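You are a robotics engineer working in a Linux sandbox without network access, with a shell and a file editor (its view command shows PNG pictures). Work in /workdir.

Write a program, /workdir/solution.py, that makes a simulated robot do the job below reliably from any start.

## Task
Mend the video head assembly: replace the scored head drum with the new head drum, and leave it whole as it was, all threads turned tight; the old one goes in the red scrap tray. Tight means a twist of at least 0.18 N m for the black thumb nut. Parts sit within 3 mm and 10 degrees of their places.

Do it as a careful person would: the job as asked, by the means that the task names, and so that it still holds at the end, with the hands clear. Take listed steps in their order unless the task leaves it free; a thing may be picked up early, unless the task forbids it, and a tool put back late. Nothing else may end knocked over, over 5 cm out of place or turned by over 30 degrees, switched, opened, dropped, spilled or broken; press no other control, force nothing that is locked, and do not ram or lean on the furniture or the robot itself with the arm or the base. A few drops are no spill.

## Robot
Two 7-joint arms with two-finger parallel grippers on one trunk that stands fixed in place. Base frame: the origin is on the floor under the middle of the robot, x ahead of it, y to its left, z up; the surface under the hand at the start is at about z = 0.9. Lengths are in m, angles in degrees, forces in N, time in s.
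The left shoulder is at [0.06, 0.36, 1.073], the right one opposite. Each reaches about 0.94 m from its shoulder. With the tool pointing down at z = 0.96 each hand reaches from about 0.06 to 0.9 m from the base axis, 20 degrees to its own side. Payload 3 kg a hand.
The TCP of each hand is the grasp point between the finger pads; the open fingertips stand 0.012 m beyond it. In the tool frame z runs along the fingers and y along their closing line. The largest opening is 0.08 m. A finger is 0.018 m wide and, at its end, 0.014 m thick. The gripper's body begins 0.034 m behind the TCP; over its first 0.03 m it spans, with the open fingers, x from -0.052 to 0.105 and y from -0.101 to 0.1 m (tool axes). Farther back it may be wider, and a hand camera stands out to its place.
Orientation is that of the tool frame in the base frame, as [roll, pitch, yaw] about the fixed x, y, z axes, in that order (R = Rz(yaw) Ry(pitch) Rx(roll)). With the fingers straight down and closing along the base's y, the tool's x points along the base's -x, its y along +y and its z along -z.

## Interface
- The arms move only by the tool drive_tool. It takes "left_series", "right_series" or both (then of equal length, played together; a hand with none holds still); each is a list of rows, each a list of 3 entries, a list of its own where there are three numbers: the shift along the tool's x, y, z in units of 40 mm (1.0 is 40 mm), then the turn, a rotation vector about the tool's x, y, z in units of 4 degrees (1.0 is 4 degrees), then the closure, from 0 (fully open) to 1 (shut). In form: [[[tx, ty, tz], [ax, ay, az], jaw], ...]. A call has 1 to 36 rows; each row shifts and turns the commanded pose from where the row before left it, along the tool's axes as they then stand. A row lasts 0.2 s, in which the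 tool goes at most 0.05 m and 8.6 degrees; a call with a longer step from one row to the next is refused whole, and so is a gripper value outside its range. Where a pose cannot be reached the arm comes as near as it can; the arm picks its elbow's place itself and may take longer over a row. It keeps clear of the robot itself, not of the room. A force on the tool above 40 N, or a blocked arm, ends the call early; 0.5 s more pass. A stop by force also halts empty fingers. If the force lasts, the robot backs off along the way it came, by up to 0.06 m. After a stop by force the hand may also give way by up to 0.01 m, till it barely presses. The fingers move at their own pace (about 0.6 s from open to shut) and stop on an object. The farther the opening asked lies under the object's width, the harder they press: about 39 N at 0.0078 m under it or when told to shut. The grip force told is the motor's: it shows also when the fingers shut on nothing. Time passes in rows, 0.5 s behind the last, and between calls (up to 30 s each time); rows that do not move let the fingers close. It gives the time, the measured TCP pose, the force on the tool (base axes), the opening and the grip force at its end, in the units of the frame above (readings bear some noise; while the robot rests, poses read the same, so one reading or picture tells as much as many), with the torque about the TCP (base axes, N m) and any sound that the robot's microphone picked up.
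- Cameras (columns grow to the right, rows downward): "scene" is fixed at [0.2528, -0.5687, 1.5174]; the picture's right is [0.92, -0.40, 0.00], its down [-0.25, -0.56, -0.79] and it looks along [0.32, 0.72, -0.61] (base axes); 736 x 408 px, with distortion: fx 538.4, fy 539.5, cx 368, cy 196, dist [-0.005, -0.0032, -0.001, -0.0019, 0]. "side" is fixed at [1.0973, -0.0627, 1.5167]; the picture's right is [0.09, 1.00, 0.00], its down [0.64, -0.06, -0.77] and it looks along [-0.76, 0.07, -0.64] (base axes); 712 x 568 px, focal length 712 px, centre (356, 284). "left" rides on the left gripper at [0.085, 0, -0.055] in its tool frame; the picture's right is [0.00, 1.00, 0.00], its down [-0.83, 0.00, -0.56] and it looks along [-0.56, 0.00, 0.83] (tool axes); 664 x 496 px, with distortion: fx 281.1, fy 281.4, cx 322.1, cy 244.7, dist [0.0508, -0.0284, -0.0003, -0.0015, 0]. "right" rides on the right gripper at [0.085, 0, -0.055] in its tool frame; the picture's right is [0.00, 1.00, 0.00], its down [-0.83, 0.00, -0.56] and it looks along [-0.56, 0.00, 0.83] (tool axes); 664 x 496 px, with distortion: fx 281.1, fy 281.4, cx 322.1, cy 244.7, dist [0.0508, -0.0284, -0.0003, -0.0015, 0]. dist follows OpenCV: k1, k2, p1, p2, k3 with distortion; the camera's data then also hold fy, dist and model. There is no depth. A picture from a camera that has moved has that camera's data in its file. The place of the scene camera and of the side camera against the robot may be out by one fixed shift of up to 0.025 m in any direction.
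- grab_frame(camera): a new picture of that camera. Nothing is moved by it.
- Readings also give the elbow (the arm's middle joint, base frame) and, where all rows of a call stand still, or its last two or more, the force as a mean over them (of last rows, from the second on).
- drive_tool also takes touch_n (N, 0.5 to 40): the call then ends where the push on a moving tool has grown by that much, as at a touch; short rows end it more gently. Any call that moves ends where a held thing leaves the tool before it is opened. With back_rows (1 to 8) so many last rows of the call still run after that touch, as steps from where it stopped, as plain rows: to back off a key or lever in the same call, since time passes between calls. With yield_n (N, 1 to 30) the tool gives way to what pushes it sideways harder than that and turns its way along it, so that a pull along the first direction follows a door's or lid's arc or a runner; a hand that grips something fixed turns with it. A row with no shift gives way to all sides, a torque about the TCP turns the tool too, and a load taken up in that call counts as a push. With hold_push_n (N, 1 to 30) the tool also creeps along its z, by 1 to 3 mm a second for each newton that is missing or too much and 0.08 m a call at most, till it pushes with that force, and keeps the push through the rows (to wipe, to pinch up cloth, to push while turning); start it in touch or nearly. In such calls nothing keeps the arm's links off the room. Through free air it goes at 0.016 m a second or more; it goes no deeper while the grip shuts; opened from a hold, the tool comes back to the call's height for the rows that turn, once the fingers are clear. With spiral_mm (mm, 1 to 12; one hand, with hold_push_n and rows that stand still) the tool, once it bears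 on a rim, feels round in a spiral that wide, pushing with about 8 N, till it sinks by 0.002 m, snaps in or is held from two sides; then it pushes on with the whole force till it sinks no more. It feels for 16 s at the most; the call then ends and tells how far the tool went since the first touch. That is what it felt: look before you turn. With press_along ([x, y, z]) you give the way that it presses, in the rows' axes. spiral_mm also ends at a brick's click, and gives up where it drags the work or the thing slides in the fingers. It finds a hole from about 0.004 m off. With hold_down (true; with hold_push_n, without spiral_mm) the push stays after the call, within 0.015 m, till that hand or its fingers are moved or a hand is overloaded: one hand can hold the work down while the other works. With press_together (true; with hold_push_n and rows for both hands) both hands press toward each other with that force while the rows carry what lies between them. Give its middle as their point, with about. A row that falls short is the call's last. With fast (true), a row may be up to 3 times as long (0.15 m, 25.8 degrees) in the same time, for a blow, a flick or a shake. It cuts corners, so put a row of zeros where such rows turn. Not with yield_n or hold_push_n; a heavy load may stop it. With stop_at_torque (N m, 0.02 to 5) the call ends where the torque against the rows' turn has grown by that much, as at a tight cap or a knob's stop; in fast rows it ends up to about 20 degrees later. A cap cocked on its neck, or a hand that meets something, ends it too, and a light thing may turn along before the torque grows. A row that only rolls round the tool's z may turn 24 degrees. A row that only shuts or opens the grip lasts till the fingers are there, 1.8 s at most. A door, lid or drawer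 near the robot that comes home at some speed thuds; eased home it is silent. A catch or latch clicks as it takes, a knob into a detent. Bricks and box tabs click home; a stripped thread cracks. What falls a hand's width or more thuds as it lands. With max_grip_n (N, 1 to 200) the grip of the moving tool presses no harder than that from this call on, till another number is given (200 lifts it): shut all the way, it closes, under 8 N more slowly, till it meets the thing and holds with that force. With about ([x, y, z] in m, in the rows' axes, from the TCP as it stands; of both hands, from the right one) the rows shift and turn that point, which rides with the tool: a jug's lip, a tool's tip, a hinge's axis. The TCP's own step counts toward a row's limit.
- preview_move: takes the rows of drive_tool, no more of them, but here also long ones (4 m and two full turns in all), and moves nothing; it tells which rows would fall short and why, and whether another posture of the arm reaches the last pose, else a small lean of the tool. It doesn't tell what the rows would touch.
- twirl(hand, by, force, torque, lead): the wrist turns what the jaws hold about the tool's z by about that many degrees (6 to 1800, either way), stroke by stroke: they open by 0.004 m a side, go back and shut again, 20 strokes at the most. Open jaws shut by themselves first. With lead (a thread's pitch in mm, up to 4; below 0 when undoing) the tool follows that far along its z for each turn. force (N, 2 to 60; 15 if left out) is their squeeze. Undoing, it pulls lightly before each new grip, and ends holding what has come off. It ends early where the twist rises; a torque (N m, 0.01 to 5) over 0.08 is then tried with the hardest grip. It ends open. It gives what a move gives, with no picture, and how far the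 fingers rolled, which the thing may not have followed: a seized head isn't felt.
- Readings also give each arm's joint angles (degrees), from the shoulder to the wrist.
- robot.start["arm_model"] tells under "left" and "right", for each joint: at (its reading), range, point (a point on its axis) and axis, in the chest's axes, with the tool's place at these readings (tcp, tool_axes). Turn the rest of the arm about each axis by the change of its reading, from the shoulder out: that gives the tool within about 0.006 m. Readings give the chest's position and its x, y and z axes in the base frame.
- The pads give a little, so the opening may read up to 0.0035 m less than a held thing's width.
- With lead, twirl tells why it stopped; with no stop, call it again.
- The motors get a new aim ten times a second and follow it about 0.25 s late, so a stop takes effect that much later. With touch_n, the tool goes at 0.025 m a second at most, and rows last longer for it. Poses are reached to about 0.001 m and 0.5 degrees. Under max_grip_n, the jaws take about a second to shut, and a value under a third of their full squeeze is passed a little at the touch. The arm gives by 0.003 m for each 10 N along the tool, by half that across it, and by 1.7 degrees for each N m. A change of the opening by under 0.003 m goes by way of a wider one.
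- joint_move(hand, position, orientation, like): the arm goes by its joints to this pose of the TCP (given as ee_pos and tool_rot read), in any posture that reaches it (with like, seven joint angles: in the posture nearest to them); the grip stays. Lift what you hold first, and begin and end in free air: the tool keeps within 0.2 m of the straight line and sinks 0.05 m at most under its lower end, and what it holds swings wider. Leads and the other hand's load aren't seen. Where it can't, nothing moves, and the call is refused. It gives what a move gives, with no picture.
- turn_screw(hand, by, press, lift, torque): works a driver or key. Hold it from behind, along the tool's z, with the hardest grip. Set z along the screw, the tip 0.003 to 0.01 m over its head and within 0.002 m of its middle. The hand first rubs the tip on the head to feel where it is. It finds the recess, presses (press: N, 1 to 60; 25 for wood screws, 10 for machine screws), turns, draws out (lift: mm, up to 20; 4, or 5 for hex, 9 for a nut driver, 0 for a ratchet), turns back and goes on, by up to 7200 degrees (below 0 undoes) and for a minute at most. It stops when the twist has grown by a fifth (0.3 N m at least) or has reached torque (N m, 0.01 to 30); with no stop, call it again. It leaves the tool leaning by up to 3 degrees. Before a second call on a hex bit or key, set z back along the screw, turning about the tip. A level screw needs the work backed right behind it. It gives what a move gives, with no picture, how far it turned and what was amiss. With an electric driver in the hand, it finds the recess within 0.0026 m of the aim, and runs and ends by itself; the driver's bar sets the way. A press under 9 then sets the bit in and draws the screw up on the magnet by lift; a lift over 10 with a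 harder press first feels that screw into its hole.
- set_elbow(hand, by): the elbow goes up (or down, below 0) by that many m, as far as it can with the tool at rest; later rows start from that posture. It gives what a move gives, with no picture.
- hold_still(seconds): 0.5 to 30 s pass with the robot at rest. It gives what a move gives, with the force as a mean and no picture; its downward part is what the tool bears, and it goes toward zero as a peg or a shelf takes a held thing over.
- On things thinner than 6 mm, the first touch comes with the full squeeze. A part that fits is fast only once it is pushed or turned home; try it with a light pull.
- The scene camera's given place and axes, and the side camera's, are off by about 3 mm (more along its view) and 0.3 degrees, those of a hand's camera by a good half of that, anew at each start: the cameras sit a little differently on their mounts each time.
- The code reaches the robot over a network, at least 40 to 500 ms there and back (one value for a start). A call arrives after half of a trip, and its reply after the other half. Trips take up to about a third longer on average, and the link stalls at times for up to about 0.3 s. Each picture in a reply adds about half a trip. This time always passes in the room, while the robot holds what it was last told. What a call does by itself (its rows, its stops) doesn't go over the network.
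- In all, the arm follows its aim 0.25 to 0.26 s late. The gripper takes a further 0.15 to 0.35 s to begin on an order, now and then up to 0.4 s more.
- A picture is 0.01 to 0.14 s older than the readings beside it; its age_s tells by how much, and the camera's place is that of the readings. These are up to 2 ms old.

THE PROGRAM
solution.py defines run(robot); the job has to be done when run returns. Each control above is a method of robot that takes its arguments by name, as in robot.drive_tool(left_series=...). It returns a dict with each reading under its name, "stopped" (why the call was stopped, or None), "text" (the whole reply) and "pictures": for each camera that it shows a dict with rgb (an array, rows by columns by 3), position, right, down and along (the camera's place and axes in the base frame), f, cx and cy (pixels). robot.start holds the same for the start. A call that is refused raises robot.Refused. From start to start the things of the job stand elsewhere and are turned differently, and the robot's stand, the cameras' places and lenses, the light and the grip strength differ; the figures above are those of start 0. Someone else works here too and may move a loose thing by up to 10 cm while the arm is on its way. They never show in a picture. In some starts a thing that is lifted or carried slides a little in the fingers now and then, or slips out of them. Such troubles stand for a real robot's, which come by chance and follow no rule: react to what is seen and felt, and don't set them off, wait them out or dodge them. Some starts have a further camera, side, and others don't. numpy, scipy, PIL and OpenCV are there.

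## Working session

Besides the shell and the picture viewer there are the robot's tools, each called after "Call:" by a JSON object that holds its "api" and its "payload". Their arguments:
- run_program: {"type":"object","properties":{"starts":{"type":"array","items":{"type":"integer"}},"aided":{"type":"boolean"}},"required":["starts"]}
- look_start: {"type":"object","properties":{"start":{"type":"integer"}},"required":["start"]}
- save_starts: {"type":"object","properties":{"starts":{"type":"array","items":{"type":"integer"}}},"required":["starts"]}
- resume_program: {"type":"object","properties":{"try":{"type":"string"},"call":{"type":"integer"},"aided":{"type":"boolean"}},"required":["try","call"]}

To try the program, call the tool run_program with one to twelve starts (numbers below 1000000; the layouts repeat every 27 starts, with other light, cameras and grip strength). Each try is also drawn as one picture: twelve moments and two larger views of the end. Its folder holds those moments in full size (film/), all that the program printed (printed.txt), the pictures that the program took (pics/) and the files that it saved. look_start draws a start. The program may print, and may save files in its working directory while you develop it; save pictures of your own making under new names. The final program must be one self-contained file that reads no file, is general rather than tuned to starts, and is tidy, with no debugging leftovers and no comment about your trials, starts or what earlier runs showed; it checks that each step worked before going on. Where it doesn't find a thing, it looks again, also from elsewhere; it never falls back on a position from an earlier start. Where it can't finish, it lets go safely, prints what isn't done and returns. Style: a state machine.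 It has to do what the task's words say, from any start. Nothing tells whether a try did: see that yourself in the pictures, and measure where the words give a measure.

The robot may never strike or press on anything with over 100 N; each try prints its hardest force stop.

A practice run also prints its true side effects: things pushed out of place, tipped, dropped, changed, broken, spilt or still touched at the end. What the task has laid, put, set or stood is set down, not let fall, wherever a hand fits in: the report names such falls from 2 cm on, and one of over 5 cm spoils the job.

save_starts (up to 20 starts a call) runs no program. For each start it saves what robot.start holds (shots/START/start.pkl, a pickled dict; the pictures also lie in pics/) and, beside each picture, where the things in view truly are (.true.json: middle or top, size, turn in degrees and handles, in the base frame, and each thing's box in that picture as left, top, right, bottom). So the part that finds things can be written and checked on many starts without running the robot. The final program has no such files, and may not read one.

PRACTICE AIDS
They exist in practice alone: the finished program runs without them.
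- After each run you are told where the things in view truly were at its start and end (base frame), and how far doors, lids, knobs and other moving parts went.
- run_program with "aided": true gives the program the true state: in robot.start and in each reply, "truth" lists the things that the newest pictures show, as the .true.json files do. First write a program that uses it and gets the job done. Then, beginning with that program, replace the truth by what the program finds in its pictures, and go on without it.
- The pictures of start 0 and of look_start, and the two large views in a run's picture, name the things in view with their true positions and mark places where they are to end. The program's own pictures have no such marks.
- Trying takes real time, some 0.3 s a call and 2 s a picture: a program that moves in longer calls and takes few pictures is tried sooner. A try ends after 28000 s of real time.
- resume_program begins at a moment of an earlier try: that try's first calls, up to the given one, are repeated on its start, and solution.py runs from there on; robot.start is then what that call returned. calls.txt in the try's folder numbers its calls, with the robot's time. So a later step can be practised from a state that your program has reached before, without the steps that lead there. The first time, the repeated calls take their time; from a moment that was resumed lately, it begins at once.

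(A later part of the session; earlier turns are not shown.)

```bash
cd /workdir && ls && wc -l src/*.py && cat src/a_things.py
```

```text
an.py
build.sh
cams.py
crop.py
dev
ed.py
final.py
final_v1.py
fing.py
lg.py
mont.py
ov.py
pics
rec.py
runs
shots
solution.py
src
src_v1
start0
summ.py
v
  236 src/a_things.py
  384 src/b_sight.py
  102 src/c_room.py
  186 src/d_arm.py
  842 src/e_job.py
 1750 total
"""Replaces the scored drum of the video head assembly with the new one.

The hand cameras find every thing by matching a small model of it. A state machine strips
the stand, scraps the old drum and builds the stack up again, checking each step by sight
and by touch. Lengths are in m, angles in degrees, forces in N.
"""
from dataclasses import dataclass, replace
from functools import cache
from itertools import product

import cv2
import numpy as np
from scipy.spatial.transform import Rotation

BENCH = 0.9
UP = np.array([0.0, 0.0, 1.0])
SIDE = {"left": 1, "right": -1}


def turned(yaw):
    return Rotation.from_euler("z", yaw, degrees=True).as_matrix()


def wrap(angle, period=360):
    return (angle + period / 2) % period - period / 2


def heading(vector):
    return np.degrees(np.arctan2(vector[..., 1], vector[..., 0]))


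def span(vector):
    """Length of a vector, seen from above."""
    return np.hypot(vector[..., 0], vector[..., 1])


def grid(*values):
    """All combinations of the values, one flat array for each."""
    return [axis.ravel() for axis in np.meshgrid(*values)]


# ---------------------------------------------------------------------------- the things

WOOD = (145, 110, 75)
TEAL = (54, 73, 82)
PAPER = (190, 178, 165)
SILVER = (150, 142, 135)
GREEN = (48, 95, 53)
BROWN = (112, 84, 66)
BRASS = (160, 112, 24)
BLACK = (28, 26, 27)
ORANGE = (200, 98, 42)
COPPER = (195, 125, 75)
RED = (112, 32, 28)
CLOTH = (73, 95, 120)
DULL = (105, 95, 82)        # between the wood and the stand's plate


@dataclass(frozen=True)
class Shape:
    """An upright cylinder (size: radius) or box (size: two half lengths); a mark if flat."""
    size: tuple
    low: float
    high: float
    colour: tuple = None
    around: tuple = None        # the colour beside it, where its outline is plain to see
    at: tuple = (0.0, 0.0)
    shiny: bool = False         # then any change of colour counts as its outline
    sharp: bool = False         # then its upright sides belong to its outline
    wall: float = 1.0           # its thickness, if it is hollow

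    def raised(self, height, x=0.0):
        return replace(self, low=self.low + height, high=self.high + height,
                       at=(self.at[0] + x, self.at[1]))

    def upended(self, height):
        return replace(self, low=height - self.high, high=height - self.low)

    @cache
    def outline(self, step=0.0015):
        """Points around the shape, anticlockwise from above, and their outward directions."""
        if len(self.size) == 1:
            angles = np.linspace(0, 2 * np.pi, max(20, int(6.3 * self.size[0] / step)), False)
            out = np.c_[np.cos(angles), np.sin(angles)]
            return self.at + self.size[0] * out, out
        points, out = [], []
        for axis, sign in ((0, 1), (1, 1), (0, -1), (1, -1)):
            half = self.size[1 - axis] - 0.0015
            along = np.linspace(-half, half, int(2 * half / step) + 2)
            normal = sign * np.eye(2)[axis]
            points.append(self.at + self.size[axis] * normal + np.outer(along, normal[::-1] * [-1, 1]))
            out.append(np.tile(normal, (len(along), 1)))
        return np.vstack(points), np.vstack(out)

    def beyond(self, points):
        """How far points lie outside its outline; below 0 inside."""
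        offset = points[..., :2] - self.at
        if len(self.size) == 1:
            return span(offset) - self.size[0]
        return np.max(np.abs(offset) - self.size, axis=-1)

    def hides(self, eye, points, inset=0.0008):
        """Which of the points lie behind this shape for an eye."""
        rays = points - eye
        rays = np.where(np.abs(rays) < 1e-9, 1e-9, rays)
        start = eye[:2] - self.at
        faces = np.array([[self.high - inset], [self.low + inset]]) - eye[2]
        first, last = np.clip(np.sort(faces / rays[:, 2], axis=0), 0, 1)
        if len(self.size) == 1:
            length = span(rays) ** 2
            middle = -rays[:, :2] @ start / length
            half = middle ** 2 - (start @ start - (self.size[0] - inset) ** 2) / length
            root = np.sqrt(np.maximum(half, 0))
            return (half > 0) & (np.maximum(first, middle - root) < np.minimum(last, middle + root))
        reach = (np.array(self.size) - inset) * np.sign(rays[:, :2])
        enter, leave = (-reach - start) / rays[:, :2], (reach - start) / rays[:, :2]
        return np.maximum(first, enter.max(1)) < np.minimum(last, leave.min(1))


@dataclass
class Pose:
    """Where the middle of a thing's foot is, and how the thing is turned."""
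    position: np.ndarray
    rotation: np.ndarray

    @staticmethod
    def upright(position, yaw=0.0):
        return Pose(np.array(position, float), turned(yaw))

    @property
    def yaw(self):
        return heading(self.rotation[:, 0])

    @property
    def lean(self):
        return np.degrees(np.arccos(np.clip(self.rotation[2, 2], -1, 1)))

    def to_base(self, points):
        return np.asarray(points) @ self.rotation.T + self.position

    def to_own(self, points):
        return (points - self.position) @ self.rotation

    def turned_about(self, point, rotation):
        """The pose after a turn in its own axes about one of its own points."""
        return self.carrying(Pose(point - rotation @ point, rotation))

    def carrying(self, inner):
        return Pose(self.to_base(inner.position), self.rotation @ inner.rotation)

    def relative(self, outer):
        return Pose(outer.to_own(self.position), outer.rotation.T @ self.rotation)


@dataclass(eq=False)
class Thing:
    name: str
    shapes: list                # its body comes first
    face: float                 # height of the face by which it is searched for
    period: float = 0           # the turn after which it looks the same; 0 if it is round
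    width: float = 0.0          # between the fingers
    seat: tuple = None          # its place on the stand
    signs: tuple = ()           # height, colour and radius of patches that give it away
    reversible: bool = False    # whether it may stay upside down
    place: str = "bench"        # bench, stand, hand, tray or lost
    askew: bool = False         # it has not been seen upright and flat since it fell
    pose: Pose = None

    @property
    def height(self):
        return max(shape.high for shape in self.shapes)

    @property
    def middle(self):
        """The middle of its body, in its own frame."""
        return (self.shapes[0].low + self.shapes[0].high) / 2 * UP

    @property
    def hull(self):
        """Points along the lower and upper rims of its shapes, in its own frame."""
        return np.array([[*point, z] for shape in self.shapes if shape.high > shape.low
                         for point in shape.outline(0.005)[0] for z in (shape.low, shape.high)])

    def turn_over(self):
        """Calls its upper side the lower one."""
        self.pose = Pose(self.pose.to_base(self.height * UP), self.pose.rotation * [1, -1, -1])
        self.signs = [(self.height - height, *look) for height, *look in self.signs]
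        self.shapes = [shape.upended(self.height) for shape in self.shapes]


POST = -0.052
PIN = 0.0155
SPINDLE_TOP = 0.092


def make_drum(name, colour, **more):
    shapes = [Shape((0.0275,), 0, 0.016, SILVER),
              Shape((0.0244,), 0.016, 0.016, colour, SILVER),
              Shape((0.008,), 0.016, 0.016, SILVER, colour),
              Shape((0.0043,), 0.016, 0.016, BLACK, SILVER),
              Shape((0.028,), 0, 0, SILVER, WOOD, shiny=True),
              Shape((0.0043,), 0, 0, BLACK, SILVER)]
    signs = [(0.016, colour, 0.022), (0.016, None, 0.004), (0, None, 0.004)]
    return Thing(name, shapes, face=0.016, width=0.054, seat=(0, 0, 0.05), signs=signs, **more)


def make_things():
    return dict(
        stand=Thing("stand", [
            Shape((0.065, 0.0549), 0.0049, 0.0162, TEAL, WOOD, at=(-0.003, 0)),
            Shape((0.0582, 0.0101), 0.0179, 0.0179, PAPER, TEAL, at=(-0.003, -0.0421)),
            Shape((0.027,), 0.03, 0.05),
            Shape((0.004,), 0.05, SPINDLE_TOP),
            Shape((0.007,), 0.016, SPINDLE_TOP, at=(POST, 0))], face=0.017, period=360),
        tray=Thing("scrap tray", [Shape((0.0487, 0.0487), 0.002, 0.025, RED, WOOD, wall=0.004)],
                   face=0.014, period=90),
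        old=make_drum("scored drum", BROWN, reversible=True, place="stand"),
        new=make_drum("new drum", GREEN),
        flywheel=Thing("flywheel", [
            Shape((0.0208,), 0, 0.012, BRASS, WOOD, sharp=True),
            Shape((0.0043,), 0.012, 0.012, BLACK, BRASS),
            Shape((0.0043,), 0, 0, BLACK, BRASS)],
            face=0.012, width=0.041, seat=(0, 0, 0.066), signs=[(0.006, BRASS, 0.02)],
            reversible=True, place="stand"),
        nut=Thing("thumb nut", [
            Shape((0.0125,), 0.0035, 0.0137, BLACK, DULL, sharp=True),
            Shape((0.0078,), 0, 0.0035, BLACK, DULL)],
            face=0.009, width=0.025, seat=(0, 0, 0.078), signs=[(0.0086, BLACK, 0.0125)],
            place="stand"),
        brush=Thing("brush arm", [
            Shape((0.01, 0.01), 0.001, 0.02, ORANGE, WOOD, sharp=True),
            Shape((0.0235, 0.0039), 0.016, 0.0183, COPPER, WOOD, at=(0.0335, 0), shiny=True)],
            face=0.017, period=360, width=0.02, seat=(POST, 0, 0.081),
            signs=[(0.01, ORANGE, 0.011)], place="stand"))
```

```bash
cd /workdir && cat src/c_room.py src/d_arm.py
```

```text
# ---------------------------------------------------------------------- room for the hand

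def box_points(xs, ys, zs, step=0.008):
    """Points on the underside and the two x faces of a box in the tool's frame."""
    axes = [np.linspace(a, b, int(np.ceil((b - a) / step)) + 1) for a, b in (xs, ys, zs)]
    points = np.stack(np.meshgrid(*axes, indexing="ij"), axis=-1)
    return np.vstack([face.reshape(-1, 3) for face in (points[0], points[-1], points[:, :, -1])])


PALM = np.vstack([box_points((-0.024, 0.024), (-0.103, 0.103), (-0.058, -0.034)),
                  box_points((-0.032, 0.032), (-0.103, 0.103), (-0.1, -0.06), 0.015),
                  box_points((-0.054, -0.03), (-0.017, 0.017), (-0.085, -0.04)),
                  box_points((0.03, 0.075), (-0.006, 0.006), (-0.07, -0.06)),
                  box_points((0.072, 0.112), (-0.014, 0.014), (-0.08, -0.044)),
                  box_points((-0.048, 0.048), (-0.04, 0.04), (-0.22, -0.1), 0.025)])
FINGER = np.vstack([box_points((-0.009, 0.009), (0, 0.015), (-0.004, 0.012), 0.005),
                    box_points((-0.01, 0.01), (0.008, 0.022), (-0.016, -0.01), 0.005),
                    box_points((-0.011, 0.011), (0.014, 0.028), (-0.034, -0.02), 0.005)])

WRIST = np.array([0.09 * turned(yaw) @ [np.sin(slope), 0, -np.cos(slope)]
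                  for yaw in range(0, 360, 30) for slope in (0.3, 0.7, 1.2)])


def hand_points(opening):
    finger = FINGER + [0, opening / 2, 0]
    return np.vstack([PALM, finger, finger * [1, -1, 1]])


class Room:
    """How high things may stand on the bench: space is free where wood shows through it."""

    CELL = 0.004
    XS, YS = np.arange(0.3, 1.1, CELL), np.arange(-0.8, 0.8, CELL)
    LEVELS = np.arange(0, 0.11, 0.012)

    def __init__(self):
        self.ground = plane(self.XS, self.YS, BENCH)
        self.free = np.zeros((len(self.LEVELS),) + self.ground.shape[:2], bool)
        self.seen, self.bare = np.zeros((2,) + self.ground.shape[:2])
        self.edge = self.XS[0]

    def carve(self, view):
        wood = view.like_wood(view.rgb, 0.06, 0.09)
        low = wood | view.hued(RED, 40) | view.hued(CLOTH, 13)
        wood, low = (cv2.erode(np.uint8(mask), np.ones((5, 5))) > 0 for mask in (wood, low))
        for level, free in zip(self.LEVELS, self.free):
            free[~free] = view.shows(self.ground[~free] + level * UP, low if level > 0.02 else wood)
        self.seen += view.shows(self.ground)
        self.bare += view.shows(self.ground, wood)

    def find_edge(self, inside):
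        """Follows the wood from a point on the bench back to the bench's front edge."""
        share = self.bare.sum(axis=1) / np.maximum(self.seen.sum(axis=1), 1)
        front = self.XS <= inside[0]
        self.edge = self.XS[front & (share < 0.25 * share[front].max())].max(initial=self.XS[0])
        self.edge = min(self.edge, inside[0] - 0.04)
        self.free[:, self.XS < self.edge + 0.02] = True

    def forget(self, thing):
        """Takes a thing out of the fixed surroundings; its model stands in for it."""
        self.free[:, thing.shapes[0].beyond(thing.pose.to_own(self.ground)) < 0.02] = True

    def block(self, point):
        """Notes that something low was felt at a point."""
        self.free[:3, span(self.ground - point) < 0.04] = False

    def heights(self, things):
        heights = np.where(self.free.any(axis=0), self.LEVELS[self.free.argmax(axis=0)], 0.11)
        for thing in things:
            near = span(self.ground - thing.pose.position) < 0.1
            own, local = thing.pose.to_own(self.ground[near]), heights[near]
            for shape in thing.shapes:
                top = thing.pose.position[2] + shape.high - BENCH
                beyond = shape.beyond(own)
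                local = np.maximum(local, top * ((beyond < 0.001) & (beyond > -shape.wall)))
            heights[near] = local
        return heights.astype(np.float32)

    @classmethod
    def widened(cls, heights, margin, lift=0.0):
        size = 2 * round(margin / cls.CELL) + 1
        wide = cv2.dilate(heights, cv2.getStructuringElement(cv2.MORPH_ELLIPSE, (size, size)))
        return wide + lift * (wide > 0)

    @classmethod
    def at(cls, grid, points):
        cells = np.round((points[..., :2] - [cls.XS[0], cls.YS[0]]) / cls.CELL).astype(int)
        cells = np.clip(cells, 0, np.array(grid.shape) - 1)
        return grid[cells[..., 0], cells[..., 1]]


def crowding_of(heights):
    """A measure of how closely points come to what stands on the bench; 1 for each hit."""
    hit, close = Room.widened(heights, 0.004), Room.widened(heights, 0.016, 0.005)

    def crowding(points):
        height = points[..., 2] - BENCH
        hits, misses = (np.sum(height < Room.at(grid, points), axis=-1) for grid in (hit, close))
        return hits + 0.02 * misses
    return crowding


# ------------------------------------------------------------------------------- the arms

WIDE = 0.08                 # the largest opening
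REACH = 0.717               # from the shoulder to the wrist
WRIST_TURN = (-195, 105)    # the left tool's yaw against the arm's direction; right mirrored
GRIP, HARD_GRIP = 30, 50
ROW_SHIFT, ROW_TURN = 0.04, 7.5


class Setback(Exception):
    """A step went wrong in a way that another attempt may put right."""


def tool_rotation(yaw, tilt=0.0):
    """Fingers down; the camera looks toward yaw, and the fingers lean that way by tilt."""
    angles = np.stack(np.broadcast_arrays(yaw, np.negative(tilt)), axis=-1)
    return Rotation.from_euler("ZY", angles, degrees=True).as_matrix() * [-1, 1, -1]


class Arm:
    def __init__(self, robot, name, readings):
        self.robot, self.name = robot, name
        self.readings = readings            # shared by both arms
        self.side = SIDE[name]
        self.shoulder = np.array([0.06, 0.36 * self.side, 1.073])
        self.mount = np.zeros(6)
        self.calibrated = self.resting = False
        self.jaw = 0.0
        self.part = self.hold = None        # what it holds, and how, in the tool's frame

    def reading(self, key):
        return np.array(self.readings[f"{self.name}_{key}"], float)

    @property
    def position(self):
        return self.reading("ee_pos")

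    @property
    def pose(self):
        rotation = Rotation.from_euler("xyz", self.reading("tool_rot"), degrees=True)
        return Pose(self.position, rotation.as_matrix())

    @property
    def yaw(self):
        """The tool's yaw, counted on past a half turn as the last joint has it."""
        rough = self.bearing(self.position) + self.side * self.reading("joint angles")[6]
        return rough + wrap(heading(self.pose.rotation[:, 1]) - 90 - rough)

    @property
    def tilt(self):
        return np.degrees(np.arctan2(-self.pose.rotation[2, 0], -self.pose.rotation[2, 2]))

    @property
    def opening(self):
        return float(self.reading("gripper_width"))

    def bearing(self, position):
        return heading(position - self.shoulder)

    def wrist(self, position, yaw, tilt):
        """Where the wrist has to be for this pose of the tool."""
        along = tool_rotation(yaw, tilt)[..., 2]
        flange = position - 0.207 * along
        outward = np.cross(np.cross(along, flange - self.shoulder), along)
        return flange - 0.088 * outward / np.linalg.norm(outward, axis=-1, keepdims=True)

    def stretch(self, position, yaw, tilt):
        return np.linalg.norm(self.wrist(position, yaw, tilt) - self.shoulder, axis=-1)

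    def body(self, points, positions, yaws, tilts):
        """For each pose of the tool: where points that ride with it are, and the wrist's hull."""
        riding = points @ tool_rotation(yaws, tilts).transpose(0, 2, 1) + positions[:, None]
        return np.hstack([riding, self.wrist(positions, yaws, tilts)[:, None] + WRIST])

    def strain(self, position, yaw, tilt):
        """A cost that rises near the limits of reach and wrist, and is infinite beyond."""
        stretch = self.stretch(position, yaw, tilt)
        turn = self.side * (yaw - self.bearing(position))
        spare = np.minimum(turn - WRIST_TURN[0], WRIST_TURN[1] - turn)
        cost = np.maximum(stretch - REACH + 0.025, 0) * 80 + np.maximum(30 - spare, 0) * 0.01
        return np.where((stretch < REACH) & (spare > 0), cost, np.inf)

    def within_reach(self, position, yaw, tilt):
        """The position, drawn toward the shoulder as far as is needed to reach it."""
        inward = (self.shoulder - position) * [1, 1, 0]
        options = position + np.outer(np.arange(0, 0.3, 0.002), inward / span(inward))
        return options[np.argmax(self.stretch(options, yaw, tilt) < REACH)]

    def load(self):
        """Points on what it holds, in the tool's frame."""
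        return self.hold.to_base(self.part.hull) if self.part else np.zeros((0, 3))

    def call(self, control, **arguments):
        """Runs a control, takes its readings and makes sure that a held part is still held."""
        reply = getattr(self.robot, control)(**arguments)
        self.readings.update(reply)
        if self.part and "held thing" in (reply["stopped"] or ""):
            self.readings.update(self.robot.hold_still(seconds=1.0))
        if self.part:
            self.part.pose = self.pose.carrying(self.hold)
            if self.opening < self.part.width - 0.008:
                part, self.part = self.part, None
                part.place = "lost"
                raise Setback(f"the {part.name} slipped out of the fingers")
        return reply["stopped"]

    def rows(self, way, step=ROW_SHIFT):
        """Rows that lead from the present pose through (position, yaw, tilt) waypoints."""
        rows, rotation = [], self.pose.rotation
        last = np.r_[self.position, self.yaw, self.tilt]
        for position, yaw, tilt in way:
            change = np.r_[position, yaw, tilt] - last
            count = int(max(np.linalg.norm(change[:3]) / step, span(change[3:]) / ROW_TURN)) + 1
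            for _ in range(count):
                last = last + change / count
                turn = Rotation.from_matrix(rotation.T @ tool_rotation(*last[3:]))
                turn = turn.as_rotvec(degrees=True)
                turn *= min(1, 8.4 / max(np.linalg.norm(turn), 1e-9))
                rows.append([(change[:3] @ rotation / count / 0.04).tolist(), (turn / 4).tolist(),
                             self.jaw])
                rotation = rotation @ Rotation.from_rotvec(turn, degrees=True).as_matrix()
        return rows

    def still(self, count):
        return [[[0, 0, 0], [0, 0, 0], self.jaw]] * count

    def drive(self, rows, **options):
        """Plays rows; gives the reason if they were stopped."""
        for first in range(0, len(rows), 36):
            series = {f"{self.name}_series": rows[first:first + 36]}
            stopped = self.call("drive_tool", **series, **options)
            if stopped:
                return stopped
        return None

    def move(self, position, yaw=None, tilt=None, step=ROW_SHIFT, **options):
        yaw, tilt = self.yaw if yaw is None else yaw, self.tilt if tilt is None else tilt
        return self.drive(self.rows([(position, yaw, tilt)], step), **options)

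    def settle(self, position, yaw, tilt, tolerance=0.0006):
        """Moves to a pose close by and corrects until the tool stands there."""
        for _ in range(4):
            if (np.linalg.norm(self.position - position) < tolerance
                    and np.hypot(self.yaw - yaw, self.tilt - tilt) < 0.6):
                return
            self.move(position, yaw, tilt, step=0.015)
        if np.linalg.norm(self.position - position) > 0.003:
            raise Setback(f"the {self.name} hand does not get to its place")

    def rise(self, height, step=0.015, **options):
        """Goes straight up to a height, if it is below that."""
        if self.position[2] < height - 0.002:
            above = self.within_reach(np.r_[self.position[:2], height], self.yaw, self.tilt)
            return self.move(above, step=step, **options)
        return None

    def press(self, force, rows=None, **options):
        """Pushes straight down with a set force."""
        if abs(self.tilt) > 2:
            options["press_along"] = (-UP @ self.pose.rotation).tolist()
        return self.drive(rows or self.still(10), hold_push_n=force, **options)

    def sink(self, force):
        """Pushes down until the tool goes no deeper."""
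        for _ in range(6):
            height = self.position[2]
            self.press(force)
            if height - self.position[2] < 0.0007:
                return

    def open(self, opening):
        self.part = None
        self.jaw = float(np.clip(1 - opening / WIDE, 0, 1))
        if abs(self.opening - min(opening, WIDE)) > 0.003:
            self.drive(self.still(1))

    def shut(self, force=GRIP):
        self.jaw = 1.0
        self.drive(self.still(1), max_grip_n=force)

    def look(self):
        picture = self.robot.grab_frame(camera=self.name)["pictures"][self.name]
        screen = (self.part.shapes, self.part.pose, 0.003) if self.part else None
        return View(picture, self.mount, self.opening, screen)
```

```bash
cd /workdir && sed -n 1,430p src/e_job.py
```

```text
# -------------------------------------------------------------------------------- the job

GRASP = 0.0155              # the TCP's height over the foot of a part that it holds
HOVER = 0.045               # how far over its goal the hand stops to look
OVERVIEW = BENCH + 0.145    # the TCP's height for looking at the stand or the tray
TRAY_FLOOR, PLATE = 0.004, 0.018
PITCH = 1.25                # of the spindle's thread, in mm
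TIGHT = 0.25                # N m that the thumb nut must bear; well over the 0.18 asked
NUT_RISE = 0.0075           # how far over its seat the nut meets the thread
TILTS = (0, 5, -5, 10, -10, 15, -15, 20, -20, 25, -25)
SLIDES = [Pose(np.array([x, 0, z]), Rotation.from_euler("y", lean, degrees=True).as_matrix())
          for x, z, lean in product((0, -0.006, 0.006), (0, -0.005, 0.005), (0, -12, 12, -24, 24))]
RELAY = 3.0                 # the cost of putting a part down to take it anew
ATTEMPTS = 14               # for one step; three times as many for the whole job
SURVEY = [[(0.56, 0.16, 1.15, 0), (0.70, 0.16, 1.13, 0)],
          [(0.72, 0.26, 1.12, -80), (0.62, 0.40, 1.14, 0)],
          [(0.50, 0.20, 1.14, 40), (0.72, 0.16, 1.14, 80)]]

SEARCH = [(0, 0, 1.06), (0, 0, 1.14), (0, 0.22, 1.14), (0, -0.22, 1.14), (0.2, 0, 1.12)]


class Unfinished(Exception):
    """The job cannot be carried on."""


@dataclass
class Stance:
    """A pose of one tool, with the cost that ranks it."""
    arm: Arm
    position: np.ndarray
    yaw: float
    tilt: float
    cost: float = 0.0

    @property
    def pose(self):
        return Pose(self.position, tool_rotation(self.yaw, self.tilt))


class Repair:
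    """The state machine. Each state is a method that returns the next state."""

    def __init__(self, robot):
        self.robot = robot
        readings = dict(robot.start)
        self.arms = [Arm(robot, name, readings) for name in SIDE]
        self.arm = None
        self.room = Room()
        things = make_things()
        self.things = list(things.values())
        self.stand, self.tray = things["stand"], things["tray"]
        self.old, self.new = things["old"], things["new"]
        self.flywheel, self.nut, self.brush = things["flywheel"], things["nut"], things["brush"]
        self.steps = [(self.brush, "bench"), (self.nut, "bench"), (self.flywheel, "bench"),
                      (self.old, "tray"), (self.new, "stand"), (self.flywheel, "stand"),
                      (self.nut, "stand"), (self.brush, "stand")]
        self.setbacks = 0       # in the present step
        self.spare = 3 * ATTEMPTS
        self.misfits = 0        # with the present grasp
        self.shunned = []       # stances at which the hand met something
        self.refitted = []      # parts that were taken off again as they looked wrong

    def run(self):
        state = self.survey
        while state:
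            try:
                state = state()
            except (Setback, self.robot.Refused) as setback:
                print(f"Trying again: {setback}")
                self.setbacks, self.spare = self.setbacks + 1, self.spare - 1
                state = self.choose if self.setbacks < ATTEMPTS and self.spare else self.give_up
            except Unfinished as reason:
                print(f"Stopping: {reason}")
                state = self.give_up

    @property
    def part(self):
        return self.steps[0][0]

    @property
    def goal(self):
        return self.steps[0][1]

    # States

    def survey(self):
        """Looks over the bench with both hands until stand, tray and new drum are found."""
        wanted = [self.stand, self.tray, self.new]
        for stops in SURVEY:
            views = [view for stop in stops for view in self.look_with_both(*stop)]
            for thing in [thing for thing in wanted if thing.pose is None]:
                pose = search(thing, self.model(thing), views, BENCH, (0.7, 0), 0.45,
                              lambda pose: self.vacant(pose, thing))
                if pose:
                    self.put(thing, self.keyed(thing, pose, views) or pose)
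                    self.room.forget(thing)
            if all(thing.pose for thing in wanted):
                self.room.find_edge(self.stand.pose.position)
                return self.choose
        raise Unfinished("not found: " + ", ".join(t.name for t in wanted if t.pose is None))

    def choose(self):
        """Picks what the first open step needs next."""
        if not all(thing.pose for thing in self.things):
            return self.survey
        if any(thing.place == "lost" for thing in self.things):
            return self.find
        if not self.steps:
            return self.inspect
        if self.part.place == self.goal and not self.part.askew:
            self.steps.pop(0)
            self.setbacks, self.shunned = 0, []
            return self.choose
        if self.part.place == "stand":
            return self.take_off
        if self.part.place != "hand":
            return self.pick_up
        if self.goal == "bench" or self.part.askew:
            return self.park
        if self.misfits > 1 or not self.delivery(self.part, self.arm, self.arm.hold):
            return self.regrasp
        return self.scrap if self.goal == "tray" else self.install

    def find(self):
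        """Searches from above and from several sides for what is not where it was."""
        thing = next(thing for thing in self.things if thing.place == "lost")
        last = thing.pose.position
        holding = [arm for arm in self.arms if arm.part]
        arm = self.use(holding[0] if holding else self.nearest_arm(last))
        if not arm.part:
            arm.open(WIDE)
        if thing.seat and not arm.calibrated:
            self.calibrate()
        ruled_out = []
        for x, y, height in SEARCH:
            centre = np.r_[last[:2] + (x, y), height]
            if (self.trace(thing, centre, ruled_out) if thing.seat
                    else self.spot(thing, self.look_around(centre), centre, 0.35)):
                return self.choose
        raise Unfinished(f"the {thing.name} is not to be found")

    def take_off(self):
        """Takes the topmost part off the stand."""
        self.seize(self.part, self.stand)
        if self.part is self.nut:
            self.unscrew()
        self.draw_up(BENCH + SPINDLE_TOP + GRASP + 0.01)
        return self.choose

    def pick_up(self):
        """Lifts the part from where it lies."""
        arm = self.seize(self.part, self.part)
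        if self.part.askew:
            self.draw_up(arm.position[2] + HOVER)
        else:
            arm.rise(arm.position[2] + HOVER)
        return self.choose

    def park(self):
        """Sets the held part down on a free stretch of the bench, as upright as can be."""
        part, stance = self.arm.part, self.parking()
        self.travel(stance, HOVER)
        if not part.askew and self.has_slid(self.look()):
            stance = self.parking()
            self.travel(stance, HOVER)
        self.set_down(stance, "bench")
        if part.askew:
            part.place = "lost"
            raise Setback(f"the {part.name} lay askew and needs another look")
        self.locate(part, self.look())
        return self.choose

    def regrasp(self):
        """Sets down a part that cannot get to its goal as it is held."""
        self.park()
        raise Setback(f"the {self.part.name} needs another grasp")

    def scrap(self):
        """Sets the old drum down in the middle of the tray."""
        arm = self.arm
        self.travel(self.delivery(self.old, arm, arm.hold), HOVER)
        self.set_down(self.aim(self.tray), "tray")
        self.locate(self.old, self.look())
        return self.choose

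    def install(self):
        """Puts the held part on its spindle or post and makes it fast."""
        part, arm = self.part, self.arm
        entry = SPINDLE_TOP - part.seat[2]
        self.travel(self.delivery(part, arm, arm.hold), entry + 0.03)
        stance = self.aim(self.stand)
        try:
            self.thread_on(stance, entry)
        except Setback:
            self.misfits += 1
            if arm.part:
                arm.rise(stance.position[2] + entry + 0.012, step=0.004)
            raise
        fast = part is not self.nut or self.screw_on(stance)
        self.let_go("stand")
        if not fast:
            self.steps.insert(0, (part, "bench"))
            raise Setback("the thumb nut does not turn home")
        return self.confirm

    def confirm(self):
        """Checks by sight that the part sits at its place, and has it refitted once if not."""
        part, views = self.part, []
        for turn in (None, -90, 90):
            views.append(self.look_at(self.stand.pose.position, turn, OVERVIEW) if turn else self.look())
            self.locate(self.stand, views[-1])
            if self.sits_on_stand(part, views):
                return self.choose
        if part in self.refitted:
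            print(f"The {part.name} was felt to be at its seat, but could not be seen there.")
            return self.choose
        self.refitted.append(part)
        self.steps.insert(0, (part, "bench"))
        raise Setback(f"the {part.name} does not look seated")

    def inspect(self):
        """Makes sure that the old drum still lies in the tray, and takes the hands away."""
        self.use(self.nearest_arm(self.tray.pose.position)).open(WIDE)
        view = self.look_at(self.tray.pose.position, 0, OVERVIEW)
        self.locate(self.tray, view)
        self.locate(self.old, view)
        if self.level_at(self.old.pose.position) != BENCH + TRAY_FLOOR:
            self.old.place = "bench"
            self.steps.append((self.old, "tray"))
            raise Setback("the scored drum is not in the tray")
        self.rest(self.arm)
        print("Done: the new drum is in, the nut is tight and the scored drum lies in the tray.")
        return None

    def give_up(self):
        """Puts down what is held, takes the hands away and tells what is left to do."""
        self.steps.insert(0, (None, "bench"))
        for _ in range(3):
            try:
                if self.arm and self.arm.part:
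                    self.park()
                for arm in self.arms:
                    self.rest(arm)
                break
            except (Setback, Unfinished, self.robot.Refused) as reason:
                print(f"While withdrawing: {reason}")
        left = [f"{part.name} to the {goal}" for part, goal in self.steps[1:]]
        print("Not done: " + (", ".join(left) or "the last check"))
        return None

    # What is where

    def model(self, thing):
        """The shapes of a thing; those of the stand with all that sits on it."""
        riders = [part for part in self.things if part.place == "stand" and thing is self.stand]
        return thing.shapes + [shape.raised(part.seat[2], part.seat[0])
                               for part in riders for shape in part.shapes]

    def seat(self, part):
        return self.stand.pose.carrying(Pose.upright(part.seat))

    def put(self, thing, pose):
        thing.pose = pose
        if thing is self.stand:
            for part in self.things:
                if part.place == "stand":
                    part.pose = self.seat(part)

    def standing(self, *apart):
        return [thing for thing in self.things
                if thing.pose and thing.place not in ("hand", "lost") and thing not in apart]

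    def vacant(self, pose, thing):
        """Whether a pose is over the bench and no other known part has that place."""
        middle = pose.to_base(thing.middle)
        return middle[0] > self.room.edge and not any(
            np.linalg.norm(other.pose.to_base(other.middle) - middle) < 0.011
            for other in self.standing(thing) if thing.seat and other.seat)

    def keyed(self, thing, pose, views):
        """The pose with the yaw that matters for fitting the thing; None if that is not seen."""
        return hole_turn(pose, views) if thing is self.new else pose

    def locate(self, thing, view):
        """Finds a thing in a fresh view; a setback if it is not close to where it was."""
        before = thing.pose
        match = fit(self.model(thing), before, [view])
        if match.share > PLAIN or not self.spot(thing, [view], before.position, 0.15):
            if match.share < CONVINCING:
                thing.place = "lost"
                raise Setback(f"the {thing.name} is not where it was")
            self.put(thing, self.keyed(thing, match.pose, [view])
                     or Pose.upright(match.pose.position, before.yaw))
        if span(thing.pose.position - before.position) > 0.012:
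            raise Setback(f"the {thing.name} has moved")

    def level_at(self, point):
        """The height of what bears a part at a point: the tray, the stand's plate or the bench."""
        for thing, floor in ((self.tray, TRAY_FLOOR), (self.stand, PLATE)):
            if thing.shapes[0].beyond(thing.pose.to_own(point)) < 0:
                return BENCH + floor
        return BENCH

    def spot(self, thing, views, centre, radius):
        """Searches views for an upright thing and notes its place; tells whether it was found."""
        pose = search(thing, self.model(thing), views, BENCH, centre, radius,
                      lambda pose: self.vacant(pose, thing))
        if pose is None:
            return False
        if thing.seat and self.tray.pose and self.level_at(pose.position) == BENCH + TRAY_FLOOR:
            pose = fit(thing.shapes, Pose(pose.position + TRAY_FLOOR * UP, pose.rotation), views).pose
        if thing.place == "lost":
            thing.place = "bench"
        self.put(thing, self.keyed(thing, pose, views) or pose)
        return True

    def trace(self, part, centre, ruled_out):
        """Searches around a point for a part that may have fallen; tells whether it was found."""
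        roof = Room.widened(self.room.heights(self.standing()), 0.03) + 0.04
        hull = part.hull

        def allowed(pose):
            return (pose.to_base(hull)[:, 2].min() > BENCH - 0.004 and self.vacant(pose, part)
                    and all(span(pose.to_base(part.middle) - point) > 0.015 for point in ruled_out))

        for radius in (0.3, 0.04):
            views = self.look_around(centre)
            for view in views:
                view.screen = view.screen or (self.model(self.stand)[2:], self.stand.pose, 0)
            near = span(self.room.ground - centre) < radius
            spots = np.vstack([self.room.ground[near & (height < roof)] + height * UP
                               for height in np.arange(0.006, 0.115, 0.005)])
            match = search_fallen(part, views, spots, allowed)
            if not match:
                break
            middle = match.pose.to_base(part.middle)
            if match.share > (PLAIN if radius > 0.1 else 0.58) and span(middle - centre) < 0.04:
                self.note_lie(part, match, views)
                return True
            centre = middle + 0.14 * UP
        if radius < 0.1:
            ruled_out.append(centre)
        return False

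    def note_lie(self, part, match, views):
        """Notes how a found part lies: on its spindle or post, flat and upright, or askew."""
        middle = match.pose.to_base(part.middle)
        offset = middle - self.seat(part).to_base(part.middle)
        if span(offset) < 0.005 and abs(offset[2] - 0.004) < 0.009:
            if self.steps and self.goal == "stand":
                self.steps.insert(0, (part, "bench"))
            part.place, part.pose, part.askew = "stand", self.seat(part), False
            return
        level = self.level_at(middle)
        upright = Pose.upright([*middle[:2], level], match.pose.yaw)
        upended = upright.turned_about(part.height / 2 * UP, np.diag([1, -1, -1]))
        flat = max((fit(part.shapes, pose, views, reaches=(5, 3, 2)) for pose in (upright, upended)),
                   key=lambda match: match.support)
        lies_flat = flat.found > 0.88 * match.found and flat.share > match.share - 0.1
        part.pose = (flat if lies_flat else match).pose
        if part.reversible and part.pose.lean > 90:
            part.turn_over()
        part.place = "bench"
        part.askew = not lies_flat or part.pose.lean > 90 or level == BENCH + PLATE
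        if not part.askew:
            part.pose = self.keyed(part, part.pose, views) or part.pose

    def sits_on_stand(self, part, views):
        seat = self.seat(part)
        match = fit(part.shapes, seat, views, RAISED)
        return (match.share > CONVINCING
                and np.linalg.norm(match.pose.position - seat.position) < 0.003
                and (part is not self.brush or abs(wrap(match.pose.yaw - seat.yaw)) < 6))

    def has_slid(self, view):
        """Measures how the part lies in the fingers, and takes note if that has changed."""
        arm, part = self.arm, self.arm.part
        between = [View(view.picture, arm.mount, arm.opening + 0.014)]
        best = steady = fit(part.shapes, part.pose, between, RAISED, reaches=(4, 3, 2))
        if steady.share < 0.55:
            best = max((fit(part.shapes, arm.pose.carrying(slide.carrying(arm.hold)), between, FREE)
                        for slide in SLIDES), key=lambda match: match.found)
        slid = best.share > PLAIN and best.found > 1.4 * steady.found
        if slid:
            part.pose = best.pose
        if part is self.new and best.share > PLAIN:
            part.pose = hole_turn(best.pose, between) or part.pose
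        arm.hold = part.pose.relative(arm.pose)
        return slid

    def aim(self, landmark):
        """The stance for delivering the held part, from a fresh view of it and its goal."""
        view = self.look()
        self.has_slid(view)
        self.locate(landmark, view)
        stance = self.delivery(self.part, self.arm, self.arm.hold)
        if not stance or np.hypot(stance.yaw - self.arm.yaw, 2 * (stance.tilt - self.arm.tilt)) > 25:
            raise Setback(f"the {self.part.name} needs another approach")
        return stance

    # Looking

    def look(self):
        view = self.arm.look()
        self.room.carve(view)
        return view

    def look_with_both(self, x, y, z, yaw):
        rows = [arm.rows([(np.array([x, y * arm.side, z]), yaw * arm.side, 0)]) for arm in self.arms]
        count = max(map(len, rows))
        for first in range(0, count, 36):
            self.arms[0].call("drive_tool", **{
                f"{arm.name}_series": (own + arm.still(count - len(own)))[first:first + 36]
                for arm, own in zip(self.arms, rows)})
        views = [arm.look() for arm in self.arms]
        for arm, view in zip(self.arms, views):
            arm.resting = False
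            self.room.carve(view)
        return views

    def look_at(self, point, turn, height):
        """A view from over a point, with the tool turned against the arm's direction."""
        arm = self.arm
        self.travel(Stance(arm, np.r_[point[:2], height], arm.bearing(point) + turn * arm.side, 0))
        return self.look()

    def look_around(self, point):
        """Views from three sides, with the tool at a point."""
        first = 90 if self.arm.side * (self.arm.yaw - self.arm.bearing(point)) > 0 else -90
        return [self.look_at(point, turn, point[2]) for turn in (first, 0, -first)]
```

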